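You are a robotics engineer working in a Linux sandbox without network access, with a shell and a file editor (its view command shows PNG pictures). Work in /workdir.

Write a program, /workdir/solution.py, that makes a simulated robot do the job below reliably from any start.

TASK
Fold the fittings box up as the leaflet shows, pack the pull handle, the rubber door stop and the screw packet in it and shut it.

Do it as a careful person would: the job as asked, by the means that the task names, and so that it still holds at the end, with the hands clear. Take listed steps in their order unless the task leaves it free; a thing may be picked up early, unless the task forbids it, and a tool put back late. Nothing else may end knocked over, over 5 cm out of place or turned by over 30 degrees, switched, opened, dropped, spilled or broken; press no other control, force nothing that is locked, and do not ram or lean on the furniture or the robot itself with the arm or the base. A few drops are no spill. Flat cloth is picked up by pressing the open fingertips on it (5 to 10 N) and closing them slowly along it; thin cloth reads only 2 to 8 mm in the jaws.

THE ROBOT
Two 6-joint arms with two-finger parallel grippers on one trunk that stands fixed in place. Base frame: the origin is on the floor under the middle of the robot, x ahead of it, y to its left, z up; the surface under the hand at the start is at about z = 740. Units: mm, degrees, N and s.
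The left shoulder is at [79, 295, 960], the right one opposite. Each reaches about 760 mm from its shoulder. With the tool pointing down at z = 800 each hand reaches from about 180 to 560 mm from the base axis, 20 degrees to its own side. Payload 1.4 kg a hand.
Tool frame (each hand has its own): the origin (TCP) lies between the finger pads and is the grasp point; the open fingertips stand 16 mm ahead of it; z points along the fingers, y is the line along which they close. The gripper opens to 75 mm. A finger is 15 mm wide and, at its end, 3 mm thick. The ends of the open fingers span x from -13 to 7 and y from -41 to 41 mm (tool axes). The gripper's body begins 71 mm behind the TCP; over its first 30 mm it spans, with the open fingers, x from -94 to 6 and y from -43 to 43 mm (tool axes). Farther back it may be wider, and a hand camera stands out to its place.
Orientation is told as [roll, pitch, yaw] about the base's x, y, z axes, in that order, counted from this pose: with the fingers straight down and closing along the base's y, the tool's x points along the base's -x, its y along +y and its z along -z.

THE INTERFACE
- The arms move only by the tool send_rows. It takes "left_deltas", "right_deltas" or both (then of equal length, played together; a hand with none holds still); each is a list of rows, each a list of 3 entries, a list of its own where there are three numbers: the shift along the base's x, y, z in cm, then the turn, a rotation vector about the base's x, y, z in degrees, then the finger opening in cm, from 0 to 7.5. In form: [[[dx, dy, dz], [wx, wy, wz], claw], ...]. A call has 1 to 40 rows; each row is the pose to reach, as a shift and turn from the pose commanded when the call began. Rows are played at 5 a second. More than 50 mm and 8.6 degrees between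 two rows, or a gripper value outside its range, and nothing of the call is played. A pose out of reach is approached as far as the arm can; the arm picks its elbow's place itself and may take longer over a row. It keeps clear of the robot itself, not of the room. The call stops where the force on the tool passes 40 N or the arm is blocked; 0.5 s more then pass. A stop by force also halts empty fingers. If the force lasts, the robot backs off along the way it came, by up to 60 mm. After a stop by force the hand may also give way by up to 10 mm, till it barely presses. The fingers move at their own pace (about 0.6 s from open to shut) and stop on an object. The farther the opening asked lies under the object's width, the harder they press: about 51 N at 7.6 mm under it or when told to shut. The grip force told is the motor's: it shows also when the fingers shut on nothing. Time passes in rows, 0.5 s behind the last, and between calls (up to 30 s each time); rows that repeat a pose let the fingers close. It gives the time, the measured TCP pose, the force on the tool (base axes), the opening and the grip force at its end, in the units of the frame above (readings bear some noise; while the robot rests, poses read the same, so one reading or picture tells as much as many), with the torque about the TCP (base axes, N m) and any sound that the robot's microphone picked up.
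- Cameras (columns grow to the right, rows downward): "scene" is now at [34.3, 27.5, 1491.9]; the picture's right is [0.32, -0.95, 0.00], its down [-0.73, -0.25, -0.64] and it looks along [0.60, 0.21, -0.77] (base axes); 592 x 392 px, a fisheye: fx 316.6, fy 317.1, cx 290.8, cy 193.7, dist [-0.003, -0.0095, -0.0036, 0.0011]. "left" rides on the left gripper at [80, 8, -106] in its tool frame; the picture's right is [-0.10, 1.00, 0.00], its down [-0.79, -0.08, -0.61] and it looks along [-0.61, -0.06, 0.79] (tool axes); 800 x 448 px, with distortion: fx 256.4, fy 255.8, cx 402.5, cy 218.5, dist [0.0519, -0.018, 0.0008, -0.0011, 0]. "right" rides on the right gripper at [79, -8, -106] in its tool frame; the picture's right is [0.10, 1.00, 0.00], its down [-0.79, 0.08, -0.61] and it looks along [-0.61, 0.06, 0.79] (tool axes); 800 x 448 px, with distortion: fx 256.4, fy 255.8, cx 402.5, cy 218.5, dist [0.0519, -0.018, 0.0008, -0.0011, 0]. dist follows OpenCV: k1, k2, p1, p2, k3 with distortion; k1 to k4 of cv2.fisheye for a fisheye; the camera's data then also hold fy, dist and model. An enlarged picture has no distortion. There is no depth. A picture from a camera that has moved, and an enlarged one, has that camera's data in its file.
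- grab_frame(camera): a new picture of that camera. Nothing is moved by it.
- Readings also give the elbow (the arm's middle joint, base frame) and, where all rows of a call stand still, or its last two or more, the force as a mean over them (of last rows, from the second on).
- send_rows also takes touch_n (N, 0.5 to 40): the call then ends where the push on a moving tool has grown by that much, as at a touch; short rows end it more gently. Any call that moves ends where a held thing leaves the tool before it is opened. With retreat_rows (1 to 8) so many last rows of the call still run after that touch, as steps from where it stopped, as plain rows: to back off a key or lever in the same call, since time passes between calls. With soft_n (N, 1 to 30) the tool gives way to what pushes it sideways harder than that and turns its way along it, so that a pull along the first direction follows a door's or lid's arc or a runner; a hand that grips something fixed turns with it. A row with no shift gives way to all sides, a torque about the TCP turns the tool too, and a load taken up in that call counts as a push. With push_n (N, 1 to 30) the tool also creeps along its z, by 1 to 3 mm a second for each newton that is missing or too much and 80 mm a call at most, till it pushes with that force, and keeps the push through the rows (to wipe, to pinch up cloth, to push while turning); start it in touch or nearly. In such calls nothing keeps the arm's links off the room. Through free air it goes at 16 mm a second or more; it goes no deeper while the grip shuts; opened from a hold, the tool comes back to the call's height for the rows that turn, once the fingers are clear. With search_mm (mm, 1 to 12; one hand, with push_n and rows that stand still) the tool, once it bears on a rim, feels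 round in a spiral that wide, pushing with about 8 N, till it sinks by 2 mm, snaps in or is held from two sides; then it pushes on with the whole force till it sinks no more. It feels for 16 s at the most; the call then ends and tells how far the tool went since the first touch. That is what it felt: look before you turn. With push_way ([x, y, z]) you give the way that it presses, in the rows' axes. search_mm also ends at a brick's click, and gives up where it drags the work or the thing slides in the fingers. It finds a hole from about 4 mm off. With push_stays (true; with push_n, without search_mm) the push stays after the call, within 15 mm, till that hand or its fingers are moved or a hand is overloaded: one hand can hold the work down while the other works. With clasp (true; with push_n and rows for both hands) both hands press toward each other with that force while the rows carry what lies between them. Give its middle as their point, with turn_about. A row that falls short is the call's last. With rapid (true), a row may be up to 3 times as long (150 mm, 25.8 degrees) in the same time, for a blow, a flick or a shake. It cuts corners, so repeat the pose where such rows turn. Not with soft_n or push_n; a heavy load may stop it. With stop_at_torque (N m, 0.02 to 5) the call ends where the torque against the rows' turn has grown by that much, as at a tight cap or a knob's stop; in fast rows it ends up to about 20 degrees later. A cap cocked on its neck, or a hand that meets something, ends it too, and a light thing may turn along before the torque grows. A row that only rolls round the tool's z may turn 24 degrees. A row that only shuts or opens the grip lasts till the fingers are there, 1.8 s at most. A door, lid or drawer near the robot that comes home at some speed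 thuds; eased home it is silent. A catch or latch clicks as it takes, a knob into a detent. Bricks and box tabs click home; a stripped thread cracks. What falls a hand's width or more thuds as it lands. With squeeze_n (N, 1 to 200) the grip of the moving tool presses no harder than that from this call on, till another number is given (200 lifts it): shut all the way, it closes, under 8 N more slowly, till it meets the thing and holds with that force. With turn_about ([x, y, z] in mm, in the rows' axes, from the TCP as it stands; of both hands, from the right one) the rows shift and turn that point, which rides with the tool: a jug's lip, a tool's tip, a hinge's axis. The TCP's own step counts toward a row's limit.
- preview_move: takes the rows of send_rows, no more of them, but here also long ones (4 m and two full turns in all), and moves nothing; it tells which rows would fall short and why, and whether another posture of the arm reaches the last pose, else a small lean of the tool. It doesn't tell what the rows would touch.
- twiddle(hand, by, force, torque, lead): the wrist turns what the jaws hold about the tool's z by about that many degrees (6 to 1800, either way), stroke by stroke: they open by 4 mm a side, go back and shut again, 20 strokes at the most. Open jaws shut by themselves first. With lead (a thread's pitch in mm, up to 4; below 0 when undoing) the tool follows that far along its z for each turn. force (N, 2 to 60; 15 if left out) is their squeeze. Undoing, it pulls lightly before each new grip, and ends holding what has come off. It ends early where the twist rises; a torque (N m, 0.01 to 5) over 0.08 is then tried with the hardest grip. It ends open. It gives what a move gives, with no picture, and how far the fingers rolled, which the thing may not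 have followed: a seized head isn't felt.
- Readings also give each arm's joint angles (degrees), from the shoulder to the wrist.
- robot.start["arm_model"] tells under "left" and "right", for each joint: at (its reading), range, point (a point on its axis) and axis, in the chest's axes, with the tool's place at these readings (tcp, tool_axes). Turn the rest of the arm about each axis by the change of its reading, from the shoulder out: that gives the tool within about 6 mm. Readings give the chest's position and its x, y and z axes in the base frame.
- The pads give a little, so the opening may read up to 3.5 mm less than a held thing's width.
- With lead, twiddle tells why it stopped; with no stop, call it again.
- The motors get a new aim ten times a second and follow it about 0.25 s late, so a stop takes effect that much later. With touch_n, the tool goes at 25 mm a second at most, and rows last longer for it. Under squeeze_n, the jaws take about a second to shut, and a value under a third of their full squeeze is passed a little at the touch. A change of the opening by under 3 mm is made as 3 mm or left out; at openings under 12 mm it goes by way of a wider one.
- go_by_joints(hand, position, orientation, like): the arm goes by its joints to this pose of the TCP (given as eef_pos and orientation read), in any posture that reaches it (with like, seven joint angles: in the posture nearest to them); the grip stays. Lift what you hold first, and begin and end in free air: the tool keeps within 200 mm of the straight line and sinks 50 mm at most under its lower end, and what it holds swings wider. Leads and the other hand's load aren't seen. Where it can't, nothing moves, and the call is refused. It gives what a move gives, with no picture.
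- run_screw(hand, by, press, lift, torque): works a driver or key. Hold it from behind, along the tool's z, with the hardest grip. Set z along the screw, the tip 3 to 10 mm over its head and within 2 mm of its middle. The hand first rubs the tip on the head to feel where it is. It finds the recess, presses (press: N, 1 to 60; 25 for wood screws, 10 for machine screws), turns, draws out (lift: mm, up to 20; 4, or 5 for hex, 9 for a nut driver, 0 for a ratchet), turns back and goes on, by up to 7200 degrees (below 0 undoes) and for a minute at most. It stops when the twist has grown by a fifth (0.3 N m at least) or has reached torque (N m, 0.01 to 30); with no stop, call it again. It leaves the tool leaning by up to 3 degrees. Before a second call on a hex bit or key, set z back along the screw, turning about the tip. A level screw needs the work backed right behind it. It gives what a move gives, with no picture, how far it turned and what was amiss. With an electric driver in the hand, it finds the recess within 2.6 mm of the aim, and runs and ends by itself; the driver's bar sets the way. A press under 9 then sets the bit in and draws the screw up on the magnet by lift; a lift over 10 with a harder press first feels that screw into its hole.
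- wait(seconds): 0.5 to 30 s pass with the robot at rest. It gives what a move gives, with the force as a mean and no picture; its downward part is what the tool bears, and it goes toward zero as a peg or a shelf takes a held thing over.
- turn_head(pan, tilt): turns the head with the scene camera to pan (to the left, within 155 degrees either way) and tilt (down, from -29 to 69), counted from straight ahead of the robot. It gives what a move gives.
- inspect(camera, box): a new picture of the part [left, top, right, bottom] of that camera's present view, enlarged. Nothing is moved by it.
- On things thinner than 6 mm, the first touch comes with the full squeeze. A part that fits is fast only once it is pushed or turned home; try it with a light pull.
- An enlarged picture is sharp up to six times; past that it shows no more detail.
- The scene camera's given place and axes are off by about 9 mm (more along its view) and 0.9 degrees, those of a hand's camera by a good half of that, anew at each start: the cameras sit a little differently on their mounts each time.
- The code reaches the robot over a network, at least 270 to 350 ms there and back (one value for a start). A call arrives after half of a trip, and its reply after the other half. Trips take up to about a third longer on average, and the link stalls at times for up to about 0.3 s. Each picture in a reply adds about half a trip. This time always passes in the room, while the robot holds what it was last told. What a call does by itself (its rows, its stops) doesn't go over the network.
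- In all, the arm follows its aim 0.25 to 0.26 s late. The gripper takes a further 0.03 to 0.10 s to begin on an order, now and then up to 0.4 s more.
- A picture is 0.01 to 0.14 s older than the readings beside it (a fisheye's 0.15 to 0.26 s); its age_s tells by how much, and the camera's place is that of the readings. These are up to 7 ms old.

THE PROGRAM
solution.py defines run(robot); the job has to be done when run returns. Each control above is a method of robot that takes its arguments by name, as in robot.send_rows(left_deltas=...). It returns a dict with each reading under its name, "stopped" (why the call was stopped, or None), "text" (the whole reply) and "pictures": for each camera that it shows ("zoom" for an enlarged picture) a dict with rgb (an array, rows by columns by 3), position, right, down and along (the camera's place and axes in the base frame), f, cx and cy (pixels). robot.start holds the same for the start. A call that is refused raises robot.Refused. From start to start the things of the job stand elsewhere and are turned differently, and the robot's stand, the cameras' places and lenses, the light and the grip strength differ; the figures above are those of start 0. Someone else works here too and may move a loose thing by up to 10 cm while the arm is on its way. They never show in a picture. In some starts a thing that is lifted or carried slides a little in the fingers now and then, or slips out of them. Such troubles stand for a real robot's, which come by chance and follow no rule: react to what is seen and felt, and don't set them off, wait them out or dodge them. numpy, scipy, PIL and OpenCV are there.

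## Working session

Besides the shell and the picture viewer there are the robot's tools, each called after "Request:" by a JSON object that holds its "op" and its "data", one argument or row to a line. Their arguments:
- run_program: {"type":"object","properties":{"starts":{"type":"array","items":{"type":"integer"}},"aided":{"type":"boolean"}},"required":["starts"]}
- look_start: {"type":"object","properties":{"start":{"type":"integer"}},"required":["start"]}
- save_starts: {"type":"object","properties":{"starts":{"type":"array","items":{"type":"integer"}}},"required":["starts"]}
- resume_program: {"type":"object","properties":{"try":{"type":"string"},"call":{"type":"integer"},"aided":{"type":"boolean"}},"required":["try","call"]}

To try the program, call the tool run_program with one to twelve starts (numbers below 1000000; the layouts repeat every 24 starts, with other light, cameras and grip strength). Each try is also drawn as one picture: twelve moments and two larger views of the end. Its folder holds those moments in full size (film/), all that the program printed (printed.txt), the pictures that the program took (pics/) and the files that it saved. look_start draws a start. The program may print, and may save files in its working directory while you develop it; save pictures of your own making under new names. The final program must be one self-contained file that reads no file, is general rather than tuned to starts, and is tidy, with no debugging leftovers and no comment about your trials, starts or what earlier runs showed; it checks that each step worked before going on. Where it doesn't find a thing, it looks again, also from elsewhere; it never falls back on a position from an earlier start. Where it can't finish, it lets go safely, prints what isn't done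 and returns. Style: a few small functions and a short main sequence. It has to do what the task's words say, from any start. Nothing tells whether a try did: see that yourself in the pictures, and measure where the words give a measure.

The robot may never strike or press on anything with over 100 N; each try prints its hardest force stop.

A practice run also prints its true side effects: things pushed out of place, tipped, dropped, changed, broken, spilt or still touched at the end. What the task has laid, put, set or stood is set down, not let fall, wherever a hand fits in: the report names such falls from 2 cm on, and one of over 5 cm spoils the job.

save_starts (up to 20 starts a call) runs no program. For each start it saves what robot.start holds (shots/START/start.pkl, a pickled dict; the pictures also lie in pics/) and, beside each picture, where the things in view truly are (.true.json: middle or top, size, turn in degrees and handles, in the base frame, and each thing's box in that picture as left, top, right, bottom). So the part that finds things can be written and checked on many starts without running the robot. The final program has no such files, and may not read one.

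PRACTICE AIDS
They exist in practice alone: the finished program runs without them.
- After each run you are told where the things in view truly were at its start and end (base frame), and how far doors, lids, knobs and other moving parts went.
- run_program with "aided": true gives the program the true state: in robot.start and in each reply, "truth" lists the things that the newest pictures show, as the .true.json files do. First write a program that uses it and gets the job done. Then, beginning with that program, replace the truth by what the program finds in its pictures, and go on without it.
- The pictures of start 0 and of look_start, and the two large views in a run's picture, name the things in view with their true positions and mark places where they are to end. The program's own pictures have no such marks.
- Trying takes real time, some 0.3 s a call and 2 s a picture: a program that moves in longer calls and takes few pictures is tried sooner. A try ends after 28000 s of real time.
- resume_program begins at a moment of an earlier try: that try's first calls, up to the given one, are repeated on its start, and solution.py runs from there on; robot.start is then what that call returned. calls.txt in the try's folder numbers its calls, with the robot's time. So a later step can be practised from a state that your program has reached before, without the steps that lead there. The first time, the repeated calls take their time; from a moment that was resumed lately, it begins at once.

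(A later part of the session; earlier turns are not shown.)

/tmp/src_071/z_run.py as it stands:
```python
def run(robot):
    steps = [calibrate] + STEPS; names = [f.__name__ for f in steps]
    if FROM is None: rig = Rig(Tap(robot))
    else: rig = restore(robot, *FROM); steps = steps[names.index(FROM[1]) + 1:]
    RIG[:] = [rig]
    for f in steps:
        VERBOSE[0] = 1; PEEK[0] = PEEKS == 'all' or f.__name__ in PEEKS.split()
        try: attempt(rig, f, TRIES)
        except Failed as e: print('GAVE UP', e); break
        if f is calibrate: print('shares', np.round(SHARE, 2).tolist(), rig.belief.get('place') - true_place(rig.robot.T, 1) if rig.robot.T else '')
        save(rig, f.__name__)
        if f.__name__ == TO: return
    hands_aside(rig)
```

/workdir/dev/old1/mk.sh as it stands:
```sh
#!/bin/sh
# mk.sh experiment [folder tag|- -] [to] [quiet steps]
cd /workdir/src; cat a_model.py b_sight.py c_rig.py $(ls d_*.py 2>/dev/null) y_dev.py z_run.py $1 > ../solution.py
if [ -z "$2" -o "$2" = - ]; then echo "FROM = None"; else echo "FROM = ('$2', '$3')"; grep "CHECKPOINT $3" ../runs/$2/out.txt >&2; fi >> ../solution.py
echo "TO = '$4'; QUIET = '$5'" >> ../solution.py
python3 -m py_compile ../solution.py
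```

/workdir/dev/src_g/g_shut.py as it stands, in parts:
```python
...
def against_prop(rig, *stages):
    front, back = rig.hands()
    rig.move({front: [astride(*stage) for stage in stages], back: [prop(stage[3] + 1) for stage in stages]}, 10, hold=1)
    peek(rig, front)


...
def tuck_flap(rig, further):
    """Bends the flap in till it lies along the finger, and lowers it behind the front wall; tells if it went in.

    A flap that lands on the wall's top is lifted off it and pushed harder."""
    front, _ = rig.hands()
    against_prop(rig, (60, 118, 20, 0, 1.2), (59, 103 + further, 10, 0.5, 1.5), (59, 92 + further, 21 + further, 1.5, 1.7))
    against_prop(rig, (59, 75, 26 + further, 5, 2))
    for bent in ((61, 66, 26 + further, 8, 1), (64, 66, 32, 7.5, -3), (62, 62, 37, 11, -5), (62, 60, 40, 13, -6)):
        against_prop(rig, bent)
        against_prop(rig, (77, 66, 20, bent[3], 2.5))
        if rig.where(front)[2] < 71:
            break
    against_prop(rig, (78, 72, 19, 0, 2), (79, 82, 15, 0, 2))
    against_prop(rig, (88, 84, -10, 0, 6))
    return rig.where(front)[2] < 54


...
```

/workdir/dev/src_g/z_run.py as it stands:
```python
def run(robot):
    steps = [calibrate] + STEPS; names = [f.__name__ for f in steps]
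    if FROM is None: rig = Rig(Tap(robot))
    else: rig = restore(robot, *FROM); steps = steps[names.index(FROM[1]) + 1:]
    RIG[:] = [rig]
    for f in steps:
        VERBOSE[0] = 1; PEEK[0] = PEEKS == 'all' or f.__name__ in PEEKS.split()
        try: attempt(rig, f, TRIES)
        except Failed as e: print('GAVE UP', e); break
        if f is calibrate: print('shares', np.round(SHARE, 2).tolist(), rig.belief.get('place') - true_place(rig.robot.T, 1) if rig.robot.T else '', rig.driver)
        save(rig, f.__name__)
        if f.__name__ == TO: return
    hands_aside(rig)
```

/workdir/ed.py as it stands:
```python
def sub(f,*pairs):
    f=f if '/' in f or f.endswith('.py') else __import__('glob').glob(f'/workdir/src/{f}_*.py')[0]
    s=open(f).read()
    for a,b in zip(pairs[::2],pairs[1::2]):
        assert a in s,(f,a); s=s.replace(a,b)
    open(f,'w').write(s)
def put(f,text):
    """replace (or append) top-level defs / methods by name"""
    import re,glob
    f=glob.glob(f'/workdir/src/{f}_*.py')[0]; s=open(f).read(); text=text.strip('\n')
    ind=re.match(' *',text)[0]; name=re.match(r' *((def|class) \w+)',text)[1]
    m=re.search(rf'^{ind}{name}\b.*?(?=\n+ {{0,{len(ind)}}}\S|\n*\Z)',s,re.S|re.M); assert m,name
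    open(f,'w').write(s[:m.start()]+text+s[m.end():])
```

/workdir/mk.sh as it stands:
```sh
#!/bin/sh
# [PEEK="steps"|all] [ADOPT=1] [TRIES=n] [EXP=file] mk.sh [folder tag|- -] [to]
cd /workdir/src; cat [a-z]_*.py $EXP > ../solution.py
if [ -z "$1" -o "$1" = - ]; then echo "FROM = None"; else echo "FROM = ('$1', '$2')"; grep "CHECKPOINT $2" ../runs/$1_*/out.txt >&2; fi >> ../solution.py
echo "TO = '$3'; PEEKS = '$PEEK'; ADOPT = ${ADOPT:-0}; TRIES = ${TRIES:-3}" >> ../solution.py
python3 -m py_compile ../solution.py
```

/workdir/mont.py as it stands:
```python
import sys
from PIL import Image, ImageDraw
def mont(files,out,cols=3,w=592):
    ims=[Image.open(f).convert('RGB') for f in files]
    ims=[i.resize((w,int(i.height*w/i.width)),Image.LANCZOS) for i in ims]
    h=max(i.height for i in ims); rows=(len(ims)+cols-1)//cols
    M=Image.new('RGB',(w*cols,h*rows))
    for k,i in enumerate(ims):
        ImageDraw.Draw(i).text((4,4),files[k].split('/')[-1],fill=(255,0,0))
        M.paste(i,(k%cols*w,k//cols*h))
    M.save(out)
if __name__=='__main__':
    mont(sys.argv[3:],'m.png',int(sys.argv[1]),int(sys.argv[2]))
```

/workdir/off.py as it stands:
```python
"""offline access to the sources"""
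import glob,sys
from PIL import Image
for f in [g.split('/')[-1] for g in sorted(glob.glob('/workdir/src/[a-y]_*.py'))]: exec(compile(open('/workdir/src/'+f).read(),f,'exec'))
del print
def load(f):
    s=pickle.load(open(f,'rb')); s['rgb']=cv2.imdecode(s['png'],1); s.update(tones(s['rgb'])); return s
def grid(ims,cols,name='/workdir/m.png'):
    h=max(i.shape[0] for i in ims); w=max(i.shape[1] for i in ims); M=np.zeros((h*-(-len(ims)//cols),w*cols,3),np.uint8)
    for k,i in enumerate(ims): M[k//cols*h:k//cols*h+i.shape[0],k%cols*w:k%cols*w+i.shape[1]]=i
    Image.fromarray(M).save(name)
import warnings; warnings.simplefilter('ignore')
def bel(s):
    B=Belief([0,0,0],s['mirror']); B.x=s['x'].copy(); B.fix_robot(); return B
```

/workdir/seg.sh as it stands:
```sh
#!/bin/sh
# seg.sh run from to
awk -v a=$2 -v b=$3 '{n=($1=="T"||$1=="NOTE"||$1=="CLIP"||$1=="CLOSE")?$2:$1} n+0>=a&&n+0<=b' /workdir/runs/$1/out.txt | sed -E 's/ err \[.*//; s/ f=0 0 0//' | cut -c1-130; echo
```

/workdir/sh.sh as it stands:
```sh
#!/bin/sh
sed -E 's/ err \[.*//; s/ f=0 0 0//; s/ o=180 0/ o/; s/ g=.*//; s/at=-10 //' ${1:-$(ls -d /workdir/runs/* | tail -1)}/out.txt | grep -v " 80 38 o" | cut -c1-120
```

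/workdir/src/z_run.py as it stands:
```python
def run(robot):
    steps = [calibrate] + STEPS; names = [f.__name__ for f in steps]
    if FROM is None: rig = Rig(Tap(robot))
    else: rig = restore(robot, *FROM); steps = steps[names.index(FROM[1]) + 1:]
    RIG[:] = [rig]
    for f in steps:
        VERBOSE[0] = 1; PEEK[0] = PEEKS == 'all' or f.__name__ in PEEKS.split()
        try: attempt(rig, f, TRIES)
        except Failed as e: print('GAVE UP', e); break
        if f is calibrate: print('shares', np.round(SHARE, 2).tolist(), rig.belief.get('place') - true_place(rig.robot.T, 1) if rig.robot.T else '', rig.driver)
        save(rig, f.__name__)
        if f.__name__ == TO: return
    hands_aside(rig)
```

```bash
cd /workdir && grep CHECKPOINT runs/121_start311/out.txt runs/121_start304/out.txt; PEEK=shut TRIES=1 ./mk.sh 121 pack shut
```

```text
runs/121_start311/out.txt:CHECKPOINT calibrate 25 t=55
runs/121_start311/out.txt:CHECKPOINT clear_table 47 t=109
runs/121_start311/out.txt:CHECKPOINT fold_sides 89 t=245
runs/121_start311/out.txt:CHECKPOINT fold_back_ears 113 t=314
runs/121_start311/out.txt:CHECKPOINT fold_front_ears 137 t=382
runs/121_start311/out.txt:CHECKPOINT fold_front 178 t=499
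runs/121_start311/out.txt:CHECKPOINT raise_back 207 t=588
runs/121_start311/out.txt:CHECKPOINT fold_wings_and_flap 269 t=751
runs/121_start311/out.txt:CHECKPOINT pack 342 t=970
runs/121_start304/out.txt:CHECKPOINT calibrate 25 t=54
runs/121_start304/out.txt:CHECKPOINT clear_table 47 t=104
runs/121_start304/out.txt:CHECKPOINT fold_sides 88 t=228
runs/121_start304/out.txt:CHECKPOINT fold_back_ears 117 t=316
runs/121_start304/out.txt:CHECKPOINT fold_front_ears 141 t=386
runs/121_start304/out.txt:CHECKPOINT fold_front 203 t=556
runs/121_start304/out.txt:CHECKPOINT raise_back 232 t=646
runs/121_start304/out.txt:CHECKPOINT fold_wings_and_flap 276 t=756
runs/121_start304/out.txt:CHECKPOINT pack 350 t=975
runs/121_start304/out.txt:CHECKPOINT shut 373 t=1060../runs/121_start304/out.txt:CHECKPOINT pack 350 t=975
../runs/121_start305/out.txt:CHECKPOINT pack 304 t=849
../runs/121_start306/out.txt:CHECKPOINT pack 346 t=972
../runs/121_start307/out.txt:CHECKPOINT pack 357 t=1016
../runs/121_start308/out.txt:CHECKPOINT pack 343 t=982
../runs/121_start309/out.txt:CHECKPOINT pack 319 t=872
../runs/121_start310/out.txt:CHECKPOINT pack 379 t=1062
../runs/121_start311/out.txt:CHECKPOINT pack 342 t=970
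../runs/121_start313/out.txt:CHECKPOINT pack 369 t=1022
../runs/121_start315/out.txt:CHECKPOINT pack 388 t=1092
../runs/121_start316/out.txt:CHECKPOINT pack 332 t=914
../runs/121_start317/out.txt:CHECKPOINT pack 359 t=1013
```

```bash
cd /workdir && diff runs/113_start294/solution.py runs/121_start304/solution.py; ./seg.sh 121_start304 141 180; ./seg.sh 121_start315 183 200
```

```text
839c839
<     rig.move({hand: [key(), key([*at[:2], max(55, at[2])]), key(path[0] + 55 * Z, 180, (0, 28), 0, 0), key(path[0] + 12 * Z)]})
---
>     rig.move({hand: [key(), key([*at[:2], max(55, at[2])]), key(path[0] + 55 * Z, 170, (0, 29), 0, 0), key(path[0] + 12 * Z)]})
1470c1470
<     rig.move({hand: [along_top(*folds) for folds in np.linspace((wall, top), (42, 96), 5)]}, 30, hold=1)
---
>     rig.move({hand: [along_top(*folds) for folds in np.linspace((wall, top), (35, 96), 5)]}, 30, hold=1)
1518,1531c1518,1524
< def lock_tabs(rig):
<     """Rolls the fingers, which drives the inner wall down; till it clicks, pins nearer and grips higher and harder."""
<     front, back = rig.hands()
<     rig.move({front: [key(lean=(0, -14), force=(0, -8, -8))]}, 12, hold=3, squeeze_n=24)
<     peek(rig, front)
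<     if not rig.clicked:
<         rig.move({back: [key((-20, 55, 12)), key((-28, 15, 12)), key((-28, 15, CARD)), key(force=-22 * Z)]}, 12)
<     for height, squeeze, roll in ((33, 30, 14), (33, 45, 18), (38, 50, 22)):
<         if not rig.clicked:
<             u, v, z = rig.where(front) + 3 * Y
<             rig.move({front: [key((u, v, z), lean=(0, 0), gap=15), key((u, v, height))]}, 12, hold=1)
<             rig.grasp(front, squeeze)
<             rig.move({front: [key(lean=(0, -roll), force=(0, -3, -5))]}, 12, hold=3)
<             peek(rig, front)
---
> def lock_tabs(rig, hand):
>     """Rolls the fingers, which drives the tabs into their slots, and lets go while still bearing down."""
>     u, v, _ = rig.where(hand)
>     rig.move({hand: [key((u, v + 2, 21), lean=(0, -14), force=(0, -3, -8))]}, 12, hold=3, squeeze_n=24)
>     peek(rig, hand)
>     rig.move({hand: [key(gap=22, force=-8 * Z)]}, 12, hold=2)
>     peek(rig, hand)
1537,1538c1530,1531
<             lock_tabs(rig)
<         rig.move({hand: [key(), key(gap=36), key(lean=(0, 0))]}, 12)
---
>             lock_tabs(rig, hand)
>         rig.move({hand: [key(), key(gap=36, lean=(0, 0))]}, 12)
1553c1546
<     hold(rig, back, (-20, 55), -42)
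---
>     hold(rig, back, (-15, 55), -45)
1560,1562c1553,1558
<     bear_on_front(rig, front, 27)
<     if not rig.clicked:
<         raise Failed("the front wall's tabs did not click home")
---
>     for force in (27, 34):
>         bear_on_front(rig, front, force)
>         peek(rig, front)
>         if rig.clicked:
>             return
>     raise Failed("the front wall's tabs did not click home")
1622c1618
<         rock(rig, hand, "back", 142, 22)
---
>         rock(rig, hand, "back", 141, 22)
1808,1822c1804,1818
< def clearance(qs):
<     C = []
<     for h, sg in SIDE.items():
<         q = qs[h]; g = (q[6] if len(q) > 6 else RIG[0].last[h][GAP]) / 2
<         S = np.r_[_S, [[0, x, s * (g + y), z, r] for s in (1, -1) for x, y, z, r in ((3, 2, 12, 4), (0, 8, -15, 9), (-8, 15, -52, 16), (-50, 10, -55, 12))]]
<         p, a, R = chain(h, q); f = S[:, 0].astype(int)
<         Rs = np.array([R, turn(q[0] * Z) @ turn(sum(q[1:4]) * Y), turn(q[0] * Z) @ turn(sum(q[1:3]) * Y)])
<         C.append(p[[-1, 4, 3]][f] + np.einsum('kij,kj->ki', Rs[f], S[:, 1:4] * [1, sg, 1]))
<     return (np.linalg.norm(C[0][:, None] - C[1], axis=2) - S[:, 4][:, None] - S[:, 4]).min()
< _play = Rig.play
< def play(s, rows, options):
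<     c = min(clearance({**s.command, **r}) for r in rows)
<     if c < 25: print('CLOSE', s.robot.n + 1, round(c))
<     return _play(s, rows, options)
< Rig.play = play
---
> _S = np.r_[_S, _S[[1, 2, 3, 4, 5]] * [1, 1, -1, 1, 1]]
> def arm_balls(h, q, g):
>     S = np.r_[_S, [[0, x, s * (g / 2 + y), z, r] for s in (1, -1) for x, y, z, r in ((3, 2, 12, 4), (0, 8, -15, 9), (-8, 15, -52, 16), (-50, 10, -55, 12))]]
>     p, a, R = chain(h, q); f = S[:, 0].astype(int)
>     Rs = np.array([R, turn(q[0] * Z) @ turn(sum(q[1:4]) * Y), turn(q[0] * Z) @ turn(sum(q[1:3]) * Y)])
>     return p[[-1, 4, 3]][f] + np.einsum('kij,kj->ki', Rs[f], S[:, 1:4] * [1, SIDE[h], 1]), S[:, 4]
> _motor_aim = Rig.motor_aim; NOW = {}; LEAST = [(999,)]
> def motor_aim(s, hand, row):
>     q, press = _motor_aim(s, hand, row)
>     if sys._getframe(1).f_code.co_name == 'move':
>         NOW[hand] = arm_balls(hand, q + s.belief.joint_error(hand, q, s.ways[hand]), max(row[GAP], min(s.gap(hand), 40)))
>         (A, a), (C, c) = NOW['left'], NOW['right']; D = np.linalg.norm(A[:, None] - C, axis=2) - a[:, None] - c
>         LEAST[0] = min(LEAST[0], (round(D.min()), *map(int, np.unravel_index(D.argmin(), D.shape))))
>     return q, press
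> Rig.motor_aim = motor_aim
1825c1821,1823
<     r = _move(s, ways, *a, **kw)
---
>     for h in SIDE: q = read_joints(s.reply, h); NOW[h] = arm_balls(h, q + s.belief.joint_error(h, q, s.ways[h]), s.gap(h))
>     LEAST[0] = (999,); r = _move(s, ways, *a, **kw)
>     if LEAST[0][0] < 22: print('CLOSE', s.robot.n, *LEAST[0], sys._getframe(1).f_code.co_name)
1930c1928
< TO = ''; PEEKS = 'shut'; ADOPT = 0; TRIES = 4
---
> TO = ''; PEEKS = ''; ADOPT = 0; TRIES = 4
141 r at=0 335 115 o=180 0 0 d=2 1 2 F=0 1 2 g=0
142 r at=-15 55 13 o=180 0 -45 d=-4 0 -1 F=1 0 -2 g=0
143 r at=-15 55 3 o=180 0 -45 d=-3 4 -5 f=0 0 -22 F=4 -1 -24 g=0
   T 144  | saw  fit 0.97
145 l at=-25 -121 13 o=180 0 2 d=-1 1 -1 F=0 0 -1 g=65
146 l at=-25 -121 3 o=180 0 2 d=-4 3 -4 f=0 4 -23 F=2 0 -26 g=57
147 l at=-25 -125 3 o=180 0 -24 d=-4 1 -2 f=0 2 -18 F=3 5 -19 g=49
148 l at=-25 -125 3 o=180 0 -38 d=-4 2 -2 f=0 1 -15 F=4 3 -17 g=48
149 l at=-25 -121 48 o=180 0 0 d=0 0 1 F=-4 -1 2 g=65
150 l at=-20 -188 2 o=177 11 35 d=-2 0 0 F=0 -1 -2 g=70
151 l at=-20 -67 88 o=180 10 0 d=-1 -4 3 f=0 1 -1 F=3 5 0 g=70
152 l at=-20 -67 88 o=180 10 0 d=0 5 2 f=0 3 -1 F=4 4 -2 g=70
153 l at=-20 -163 110 o=180 10 0 d=0 -1 1 F=0 -1 3 g=70
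154 l at=0 -205 115 o=180 0 0 d=1 0 1 F=5 -1 0 g=70
   T 155 front=41 inner=15 fs=71 ffe=76 | saw front=40 top=14(1) inner=6(15) fit 0.97
156 l at=-18 -152 98 o=177 10 30 d=-1 0 0 F=-4 0 0 g=43
157 l at=-18 -113 31 o=177 10 30 d=-2 0 0 F=0 1 -2 g=43
158 l at=-18 -113 31 o=177 10 30 d=-1 2 2 F=-2 2 -2 g=4
159 l at=-18 -119 28 o=184 11 -41 d=-2 4 3 F=4 3 -3 g=3
160 l at=-18 -110 35 o=180 10 -5 d=0 -4 1 F=-2 -1 1 g=3
161 l at=-18 -103 112 o=180 10 -5 d=0 -1 1 F=-1 0 3 g=36
162 l at=0 -205 115 o=180 0 0 d=0 -1 0 F=4 0 1 g=36
   T 163 front=38 top=42 inner=12 | saw front=40 top=35(42) inner=15(12) fit 0.97
164 l at=-10 -135 60 o=180 0 0 d=-2 1 -1 F=-1 1 -3 g=66
165 l at=-10 -57 41 o=180 0 0 d=0 5 7 f=0 -2 -8 F=0 -3 -14 g=66
166 l at=-10 -43 61 o=180 0 0 d=2 -4 1 f=0 0 -2 F=-1 1 1 g=66
167 l at=-10 -49 31 o=180 0 0 d=1 1 9 f=0 -2 -9 F=0 -2 -16 g=66
168 l at=-10 -43 61 o=180 0 0 d=1 -2 -2 f=0 0 -2 F=0 2 2 g=66
169 l at=-10 -49 31 o=180 0 0 d=1 4 7 f=0 -2 -9 F=1 -3 -15 g=66
170 l at=-10 -43 61 o=180 0 0 d=1 -2 -2 f=0 0 -2 F=0 2 2 g=66
171 l at=-10 -49 31 o=180 0 0 d=0 4 10 f=0 -2 -9 F=-2 -2 -17 g=66
172 l at=-10 -43 61 o=180 0 0 d=1 -2 -1 f=0 0 -2 F=1 1 1 g=66
173 l at=-10 -49 31 o=180 0 0 d=-11 -16 -19 f=0 -2 -9 F=0 0 -2 g=66
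174 l at=-10 -56 22 o=180 0 0 d=-12 -25 -14 f=0 -5 -4 F=-1 -1 -1 g=66
175 l at=-10 -71 22 o=180 0 0 d=-10 -6 14 f=0 -4 -2 F=3 -1 -8 g=6
176 l at=-10 -73 17 o=180 0 0 d=-10 -2 21 F=6 5 -13 g=2
177 l at=-10 -73 17 o=180 0 0 d=-8 -9 3 F=1 2 -5 g=37
178 l at=0 -205 115 o=180 0 0 d=1 -1 0 F=4 0 0 g=36
   T 179 front=46 top=30 inner=21 | saw front=48 top=35(30) inner=15(21) ns=72(76) fs=72 nfe=78 ffe=76 fit 0.99
180 r at=0 335 115 o=181 0 0 d=-1 1 1 F=0 1 2 g=0

183 l at=-18 -113 31 o=177 10 30 d=-3 0 -1 F=-1 1 -2 g=13
185 l at=-18 -119 28 o=184 11 -41 d=-2 1 4 F=4 3 -5 g=3
186 l at=-18 -110 35 o=180 10 -5 d=-2 -4 0 F=-3 -2 2 g=3
187 l at=-18 -103 112 o=180 10 -5 d=1 2 1 F=0 1 2 g=36
188 l at=0 -205 115 o=180 0 0 d=-1 0 -2 F=5 -1 0 g=36
   T 189 top=41 inner=10 | saw front=48(42) top=28(41) inner=12 fit 1.00
190 l at=-10 -132 66 o=180 0 0 d=-1 1 -1 F=-1 1 -3 g=66
191 l at=-10 -57 41 o=180 0 0 d=-11 -12 -18 f=0 -2 -8 F=0 0 -2 g=66
192 l at=-10 -43 61 o=180 0 0 d=-1 -1 -6 f=0 0 -2 F=0 1 3 g=66
193 l at=-10 -49 31 o=180 0 0 d=-12 -17 -20 f=0 -2 -9 F=0 -1 -1 g=66
194 l at=-10 -56 22 o=180 0 0 d=-12 -27 -14 f=0 -5 -4 F=0 0 -1 g=66
195 l at=-10 -71 22 o=180 0 0 d=-8 0 14 f=0 -4 -2 F=4 -1 -6 g=3
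196 l at=-10 -73 17 o=180 0 0 d=-10 -7 19 F=6 4 -14 g=2
197 l at=-10 -73 17 o=180 0 0 d=-8 -12 2 F=-2 2 -6 g=37
198 l at=0 -205 115 o=180 0 0 d=3 0 0 F=-1 -1 4 g=36
   T 199 front=46 top=29 ns=67 x=391 | saw front=52(46) top=21(29) inner=9 ns=66 fs=72 nfe=78 ffe=76 fit 1.00
200 r at=0 335 115 o=181 0 0 d=2 2 2 F=-2 0 2 g=0
```

Request:
{"op": "resume_program", "data": {
  "try": "121_start311",
  "call": 342,
  "aided": true
}}

```text
start 311: the program ran to its end; ended at 1079 s after 42 calls; force stops 0; side effects: none; picture: runs/122_start311/film.png
truly, at the start (base frame, mm): fittings box middle [360.0, 29.0, 741.0], turned -26.0 degrees; pull handle middle [337.0, 464.0, 750.0], turned 37.0 degrees; fittings box inside top [360.0, 30.0, 743.0], turned -26.0 degrees; rubber door stop middle [631.0, 340.0, 750.0], turned -157.0 degrees; screw packet middle [528.0, -202.0, 750.0], turned 106.0 degrees; fittings box wall top middle [303.0, -88.0, 741.0], turned to -0.0 degrees (shut 90.0, open 0.0); fittings box front wall middle [315.0, -62.0, 741.0], turned to -0.0 degrees (shut 90.0, open 0.0); fittings box inner wall middle [291.0, -112.0, 741.0], turned to -0.0 degrees (shut 90.0, open 0.0); fittings box left front ear middle [201.0, -8.0, 741.0], turned to -0.0 degrees (shut 90.0, open 0.0); fittings box left lid wing middle [343.0, 259.0, 741.0], turned to 0.0 degrees (shut 90.0, open 0.0); fittings box left back ear middle [290.0, 174.0, 741.0], turned to 0.0 degrees (shut 90.0, open 0.0); fittings box left side middle [246.0, 84.0, 741.0], turned to 0.0 degrees (shut 90.0, open 0.0); fittings box right front ear middle [428.0, -119.0, 741.0], turned to -0.0 degrees (shut 90.0, open 0.0); fittings box lid middle [446.0, 206.0,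 741.0], turned to 0.0 degrees (shut 90.0, open 0.0); fittings box right side middle [473.0, -27.0, 741.0], turned to 0.0 degrees (shut 90.0, open 0.0); fittings box back wall middle [404.0, 120.0, 741.0], turned to -0.0 degrees (shut 90.0, open 0.0)
truly, at the end (base frame, mm): fittings box middle [400.0, -92.0, 741.0], turned -1.0 degrees; pull handle middle [390.0, -43.0, 753.0], turned -2.0 degrees; fittings box inside top [400.0, -90.0, 743.0], turned -1.0 degrees; rubber door stop middle [341.0, -99.0, 753.0], turned -174.0 degrees; screw packet middle [421.0, -108.0, 753.0], turned -2.0 degrees; hanger screw middle [370.0, 553.0, 762.0], turned 0.0 degrees; electric cross screwdriver middle [484.0, 570.0, 899.0], turned -90.0 degrees; hanger screw middle [370.0, 578.0, 762.0], turned 0.0 degrees; hanger screw middle [370.0, 603.0, 762.0], turned 0.0 degrees; way bar (green end pushed in: it drives in; red: o middle [479.0, 570.0, 848.0], slid to 5.0 (shut -5.0, open 5.0); screw block middle [370.0, 590.0, 750.0], turned -90.0 degrees; hanger screw middle [370.0, 628.0, 762.0], turned 0.0 degrees; electric cross screwdriver shaft middle [485.0, 570.0, 795.0], turned to -0.0 degrees (shut 0.0, open 360.0); hub cap middle [300.0, 705.0, 745.0], turned 0.0 degrees; tool block middle [485.0, 570.0, 775.0], turned -90.0 degrees; fittings box left front ear middle [326.0, -163.0, 766.0], turned to 89.6 degrees (shut 90.0, open 0.0)
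truly, parts that move: fittings box wall top turns from 90 (shut) to 0 (open) degrees: -0 at the start, -0 to 93.6 on the way, 88.4 at the end; fittings box front wall turns from 90 (shut) to 0 (open) degrees: -0 at the start, -0.1 to 91.6 on the way, 89.4 at the end; fittings box inner wall turns from 90 (shut) to 0 (open) degrees: -0 at the start, -0 to 106.4 on the way, 90.8 at the end; fittings box left front ear turns from 90 (shut) to 0 (open) degrees: -0 at the start, -5.7 to 140.5 on the way, 89.6 at the end; fittings box left lid wing turns from 90 (shut) to 0 (open) degrees: 0 at the start, 0 to 170.4 on the way, 89.1 at the end; fittings box left back ear turns from 90 (shut) to 0 (open) degrees: 0 at the start, -5.7 to 163.6 on the way, 89.2 at the end; fittings box left side turns from 90 (shut) to 0 (open) degrees: 0 at the start, 0 to 137.5 on the way, 89.1 at the end; fittings box right front ear turns from 90 (shut) to 0 (open) degrees: -0 at the start, -0.7 to 142.7 on the way, 89.6 at the end
```

```bash
cd /workdir && ./sh.sh runs/122_start311/out.txt; ls runs/122_start311/pics | tr '\n' ' '
```

```text
396_zoom.json 396_zoom.png 399_zoom.json 399_zoom.png 403_right.json 403_right.png 409_right.json 409_right.png 411_right.json 411_right.png 413_right.json 413_right.png 415_right.json 415_right.png 417_right.json 417_right.png 419_right.json 419_right.png 421_right.json 421_right.png 423_right.json 423_right.png 425_right.json 425_right.png 427_right.json 427_right.png 430_right.json 430_right.png 432_right.json 432_right.png 434_right.json 434_right.png 439_zoom.json 439_zoom.png sed: can't read runs/122_start311/out.txt/out.txt: Not a directory
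```

```bash
cd /workdir && ./sh.sh runs/122_start311; cd runs/122_start311/pics; python3 ../../../mont.py 3 640 409_right.png 411_right.png 413_right.png 415_right.png 417_right.png 419_right.png 421_right.png 423_right.png 425_right.png; mv m.png /workdir/
```

```text
343 r at=0 -60 63 o=92 0 48 d=-2 1 -1 F=-1 1 -2
344 r at=0 -60 52 o=92 0 48 d=-6 -1 -3 f=0 0 -12 F=4 -1 -14
   T 345 front=89 top=88 inner=91 back=40 fs=89 ffe=90 fbe=89 ns=89 nfe=90 nbe=88 x=396 y=-85 | saw  fit 0.99
346 l at=-65 300 65 o -52 d=-1 0 -2 F=0 0 -2
347 l 7 99 o -52 d=-2 -1 -4 f=0 0 -2 F=-2 -1 -4
   T 348 back=90 lid=59 flap=52 fw=91 nbe=90 nw=90 
349 r at=-30 -105 70 o=92 0 40 d=0 0 1 F=-3 0 2
350 r -22 143 o 20 d=0 1 0 F=4 2 0
351 r -28 114 o 15 d=-3 -5 -4 f=0 -1 -1 F=0 0 -2
352 l 100 38 o -60 d=-5 1 -3 F=1 0 -3
   T 354  
355 r -1 100 o -10 d=0 -4 -1 f=0 0 -2 F=-5 -2 -2
   T 356 flap=55 
357 r 14 91 o -5 d=-1 -3 -3 f=0 3 -4 F=-4 -1 -1
   T 358 back=89 lid=63 flap=87 
359 r 20 85 o -3 d=1 4 -1 f=0 7 -5 F=-1 4 -4
   T 360 lid=65 flap=114 
361 r 13 68 o 7 d=-2 3 -2 f=0 7 -4 F=-4 3 -2
   T 362 lid=78 flap=112 
363 r -4 69 o 4 d=0 3 2 f=0 0 -2 F=1 -1 1
   T 364 back=90 lid=73 flap=95 y=-87 
365 r -7 56 o -12 d=0 10 12 f=0 0 -6 F=4 2 -12
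   T 366 back=86 lid=78 flap=89 
367 r -5 103 o -5 d=-1 -4 -3 f=0 0 -2 F=-4 -2 -1
   T 368 back=83 lid=65 flap=65 x=398 y=-96 
369 r 14 91 o 0 d=-1 0 -7 f=0 3 -4 F=-1 2 -2
   T 370 lid=68 flap=98 y=-88 
371 r 20 85 o 2 d=-4 5 -4 f=0 7 -5 F=-1 3 -4
   T 372 lid=70 flap=119 
373 r 13 68 o 7 d=-2 6 1 f=0 7 -4 F=-4 2 -1
   T 374 back=86 lid=77 flap=116 
375 r -4 69 o 4 d=1 6 4 f=0 0 -2 F=2 -2 1
   T 376 back=90 lid=69 flap=109 x=400 y=-91 
377 r -7 56 o -12 d=1 14 14 f=0 0 -6 F=3 4 -13
   T 378 back=85 lid=75 flap=103 y=-93 
379 l 100 40 o -60 d=0 0 0 F=-3 0 2
380 l at=0 335 115 o 0 d=0 1 2 F=1 1 3
381 r at=0 -205 115 o 0 d=0 -1 1 F=2 -1 1
   T 383 back=47 lid=43 flap=68 fw=89 | saw back=42(47) lid=51(43) flap=48(68) fit 0.95
FAILED 383 the lid is not shut 
GAVE UP the lid is not shut
DRIVER 384 send_rows [484, 570, 899, -90, 0]
384 l at=-197 554 250 o=182 0 0 d=1 0 -1 F=1 2 2
384 r at=-169 -385 250 o=182 0 0 d=-2 -1 0 F=3 -2 3
```

View /workdir/m.png

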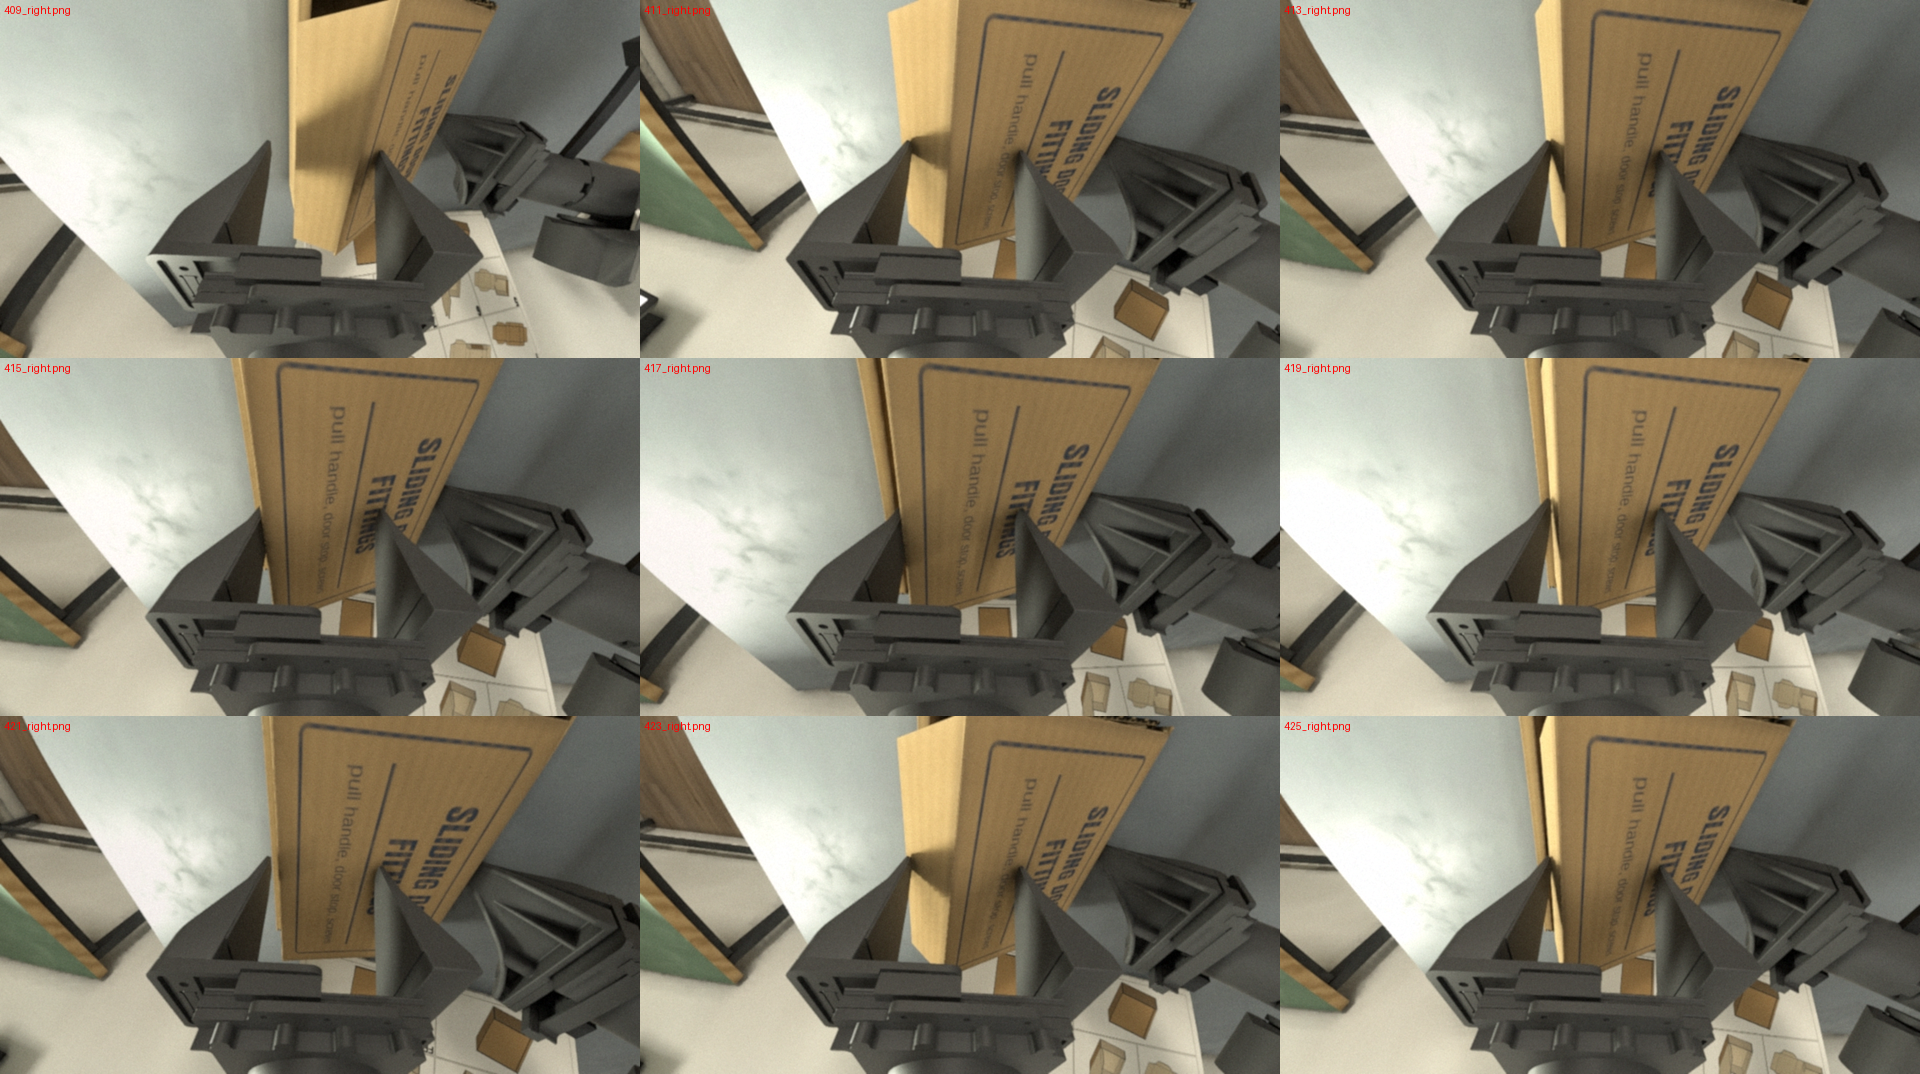

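```bash
cd /workdir && cat > /tmp/e.py <<'E'
import sys; sys.path.insert(0,'/workdir')
from ed import *
sub('g','against_prop(rig, (77, 66, 20, bent[3], 2.5))','against_prop(rig, (77, 66, 20, bent[3], 2.7))',
 'against_prop(rig, (78, 72, 19, 0, 2), (79, 82, 15, 0, 2))','against_prop(rig, (79, 70, 17, 3, 3.7), (81, 82, 11, 0, 4))')
E
python3 /tmp/e.py; PEEK=shut TRIES=1 ./mk.sh 121 pack shut 2>/dev/null; sed -n '/def evidence/,/^    def [a-z_]*(self.*brink/p' src/b_sight.py | head -60
cat > /tmp/v.py <<'E'
import sys; sys.path.insert(0,'/workdir')
from off import *
grid([load(f)['rgb'] for f in ('runs/121_start311/shots/369.pkl','runs/121_start315/shots/415.pkl','runs/122_start311/shots/383.pkl','runs/121_start315/shots/446.pkl')],2)
E
python3 /tmp/v.py
```

```text
    def evidence(self, shot, angles):
        """How far the picture shows edges where the panels would have theirs at these folds."""
        camera, placed = self.camera(shot), fold({**self.angles(), **angles})
        eye, use = self.to_box(camera["position"]), rim_of(angles) & RIM_FREE
        points, ahead, outer = (on_panels(placed, RIM_POINT[use] + step, RIM_PANEL[use])
                                for step in (0, np.cross(RIM_OUT[use], Z), RIM_OUT[use]))
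        spot = project(camera, self.to_base(points))
        along = project(camera, self.to_base(ahead)) - spot
        seen = in_picture(shot, spot) & ~self.hidden(shot, points) & (panel_seen(placed, eye, points, 8) < 0)
        across = unit(along[:, ::-1] * [1, -1])
        near = spot + np.multiply.outer((-1, 0, 1), across)
        edge = np.hypot(*[sample(right, near) * across[:, 0] + sample(down, near) * across[:, 1]
                          for right, down in shot["slope"]])
        fluted = (((outer - points) * unit(eye - points)).sum(1) > 0.4) & (abs(RIM_OUT[use, 0]) > 0.7)
        worth = np.tanh(edge.max(0)) - 0.5 + 3 * fluted * (sample(shot["fluting"], spot) - 0.4)
        return worth @ (seen * np.linalg.norm(along, axis=1))

    def edges(self, shot, reach):
        """Finds the box's outline within reach pixels; gives a function for the misfit."""
        placed, eye = fold(self.angles()), self.to_box(self.camera(shot)["position"])
        middle, along, outer, upper = (self.pixels(shot, self.rim(RIM_POINT + step))
                                       for step in (0, np.cross(RIM_OUT, Z), RIM_OUT, Z))
        normal = unit((along - middle)[:, ::-1] * [1, -1])
        normal *= np.sign(((outer - middle) * normal).sum(1, keepdims=True))
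        flat = RIM_POINT + np.sign(((upper - middle) * normal).sum(1, keepdims=True)) * Z * CARD / 2
        spot = self.pixels(shot, self.rim(flat))
        use = in_picture(shot, spot) & ~rim_of(shot.get("unsure", ()))
        use &= self.to_base(self.rim(flat))[:, 0] > self.brink + 15
        use &= (panel_seen(placed, eye, self.rim(flat + 5 * RIM_OUT)) < 0) & ~self.hidden(shot, self.rim(flat))
        use &= panel_seen(placed, eye, self.rim(flat + 0.5 * RIM_OUT)) < 0
        steps = np.arange(-reach - 1, reach + 1.01, 0.25)
        profile = sample(shot["brown"], spot[:, None] + steps[:, None] * normal[:, None])
        drop = profile[:, :-8] - profile[:, 8:]
        shot["sought"] = use.sum()
        use &= drop.max(1) > 8
        found = (spot + normal * steps[4:-4][drop.argmax(1)][:, None])[use]
        return lambda: ((self.pixels(shot, self.rim(flat[use], RIM_PANEL[use])) - found) * normal[use]).sum(1)

    def fingertips(self, shot):
        """Where the open fingertips should show in their own hand's picture."""
        camera, half = self.camera(shot), shot["gaps"][shot["name"]] / 2 + 1
        return project(camera, camera["tcp"] + [[7, -half, 13], [7, half, 13]] @ camera["tool"].T)

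    def learn_mount(self, shots):
        """Places a hand's camera by its fingertips, which are brown in none of its pictures of the card."""
        brown = np.max([shot["brown"] for shot in shots], 0)
        found = np.array([dark_tip(brown, near) for near in self.fingertips(shots[0])])
        start, firmness = self.x.copy(), np.linalg.inv(self.spread)
        for _ in range(3):
            term = self.slopes(shots[0], lambda: 2 * (self.fingertips(shots[0]) - found).ravel())
            self.solve(start, firmness, [term], 1000)

    def update(self, shots, reaches):
        """Fits the belief to pictures taken at one moment; gives the share of the outline that was found."""
        for shot in shots:
            index = self.part[shot["name"] + " shake"]
            self.reset(index, 0, self.prior[index])
        start, firmness = self.x.copy(), np.linalg.inv(self.spread)
        for reach in reaches:
            left = self.solve(start, firmness, [self.slopes(s, self.edges(s, reach)) for s in shots], reach / 5)
```

View /workdir/m.png

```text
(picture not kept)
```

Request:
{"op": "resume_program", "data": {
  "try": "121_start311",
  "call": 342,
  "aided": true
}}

```text
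start 311: the program ran to its end; ended at 1079 s after 42 calls; force stops 0; side effects: none; picture: runs/123_start311/film.png
truly, at the start (base frame, mm): fittings box middle [360.0, 29.0, 741.0], turned -26.0 degrees; pull handle middle [337.0, 464.0, 750.0], turned 37.0 degrees; fittings box inside top [360.0, 30.0, 743.0], turned -26.0 degrees; rubber door stop middle [631.0, 340.0, 750.0], turned -157.0 degrees; screw packet middle [528.0, -202.0, 750.0], turned 106.0 degrees; fittings box wall top middle [303.0, -88.0, 741.0], turned to -0.0 degrees (shut 90.0, open 0.0); fittings box front wall middle [315.0, -62.0, 741.0], turned to -0.0 degrees (shut 90.0, open 0.0); fittings box inner wall middle [291.0, -112.0, 741.0], turned to -0.0 degrees (shut 90.0, open 0.0); fittings box left front ear middle [201.0, -8.0, 741.0], turned to -0.0 degrees (shut 90.0, open 0.0); fittings box left lid wing middle [343.0, 259.0, 741.0], turned to 0.0 degrees (shut 90.0, open 0.0); fittings box left back ear middle [290.0, 174.0, 741.0], turned to 0.0 degrees (shut 90.0, open 0.0); fittings box left side middle [246.0, 84.0, 741.0], turned to 0.0 degrees (shut 90.0, open 0.0); fittings box right front ear middle [428.0, -119.0, 741.0], turned to -0.0 degrees (shut 90.0, open 0.0); fittings box lid middle [446.0, 206.0, 741.0], turned to 0.0 degrees (shut 90.0, open 0.0); fittings box right side middle [473.0, -27.0, 741.0], turned to 0.0 degrees (shut 90.0, open 0.0); fittings box back wall middle [404.0, 120.0, 741.0], turned to -0.0 degrees (shut 90.0, open 0.0)
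truly, at the end (base frame, mm): fittings box middle [400.0, -118.0, 741.0], turned -2.0 degrees; pull handle middle [390.0, -69.0, 753.0], turned -2.0 degrees; fittings box inside top [400.0, -116.0, 743.0], turned -2.0 degrees; rubber door stop middle [341.0, -125.0, 753.0], turned -175.0 degrees; screw packet middle [422.0, -134.0, 753.0], turned -2.0 degrees; electric cross screwdriver middle [484.0, 570.0, 899.0], turned -90.0 degrees; hanger screw middle [370.0, 578.0, 762.0], turned 0.0 degrees; hanger screw middle [370.0, 603.0, 762.0], turned 0.0 degrees; screw block middle [370.0, 590.0, 750.0], turned -90.0 degrees; hanger screw middle [370.0, 628.0, 762.0], turned 0.0 degrees; hub cap middle [300.0, 705.0, 745.0], turned 0.0 degrees; tool block middle [485.0, 570.0, 775.0], turned -90.0 degrees; fittings box wall top middle [398.0, -192.0, 791.0], turned to 88.4 degrees (shut 90.0, open 0.0); hub cap middle [300.0, 760.0, 745.0], turned 0.0 degrees; fittings box front wall middle [398.0, -195.0, 766.0], turned to 89.4 degrees (shut 90.0, open 0.0); fittings box inner wall middle [398.0, -188.0, 767.0], turned to 90.8 degrees (shut 90.0, open 0.0)
truly, parts that move: fittings box wall top turns from 90 (shut) to 0 (open) degrees: -0 at the start, -0 to 88.4 on the way, 88.4 at the end; fittings box front wall turns from 90 (shut) to 0 (open) degrees: -0 at the start, -0 to 89.4 on the way, 89.4 at the end; fittings box inner wall turns from 90 (shut) to 0 (open) degrees: -0 at the start, -0 to 90.8 on the way, 90.8 at the end; fittings box left front ear turns from 90 (shut) to 0 (open) degrees: -0 at the start, -0 to 89.6 on the way, 89.6 at the end; fittings box left lid wing turns from 90 (shut) to 0 (open) degrees: 0 at the start, 0 to 89.5 on the way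, 89.1 at the end; fittings box left back ear turns from 90 (shut) to 0 (open) degrees: 0 at the start, 0 to 90.1 on the way, 89.1 at the end; fittings box left side turns from 90 (shut) to 0 (open) degrees: 0 at the start, 0 to 89.1 on the way, 89.1 at the end; fittings box right front ear turns from 90 (shut) to 0 (open) degrees: -0 at the start, -0 to -0 on the way, -0 at the end
```

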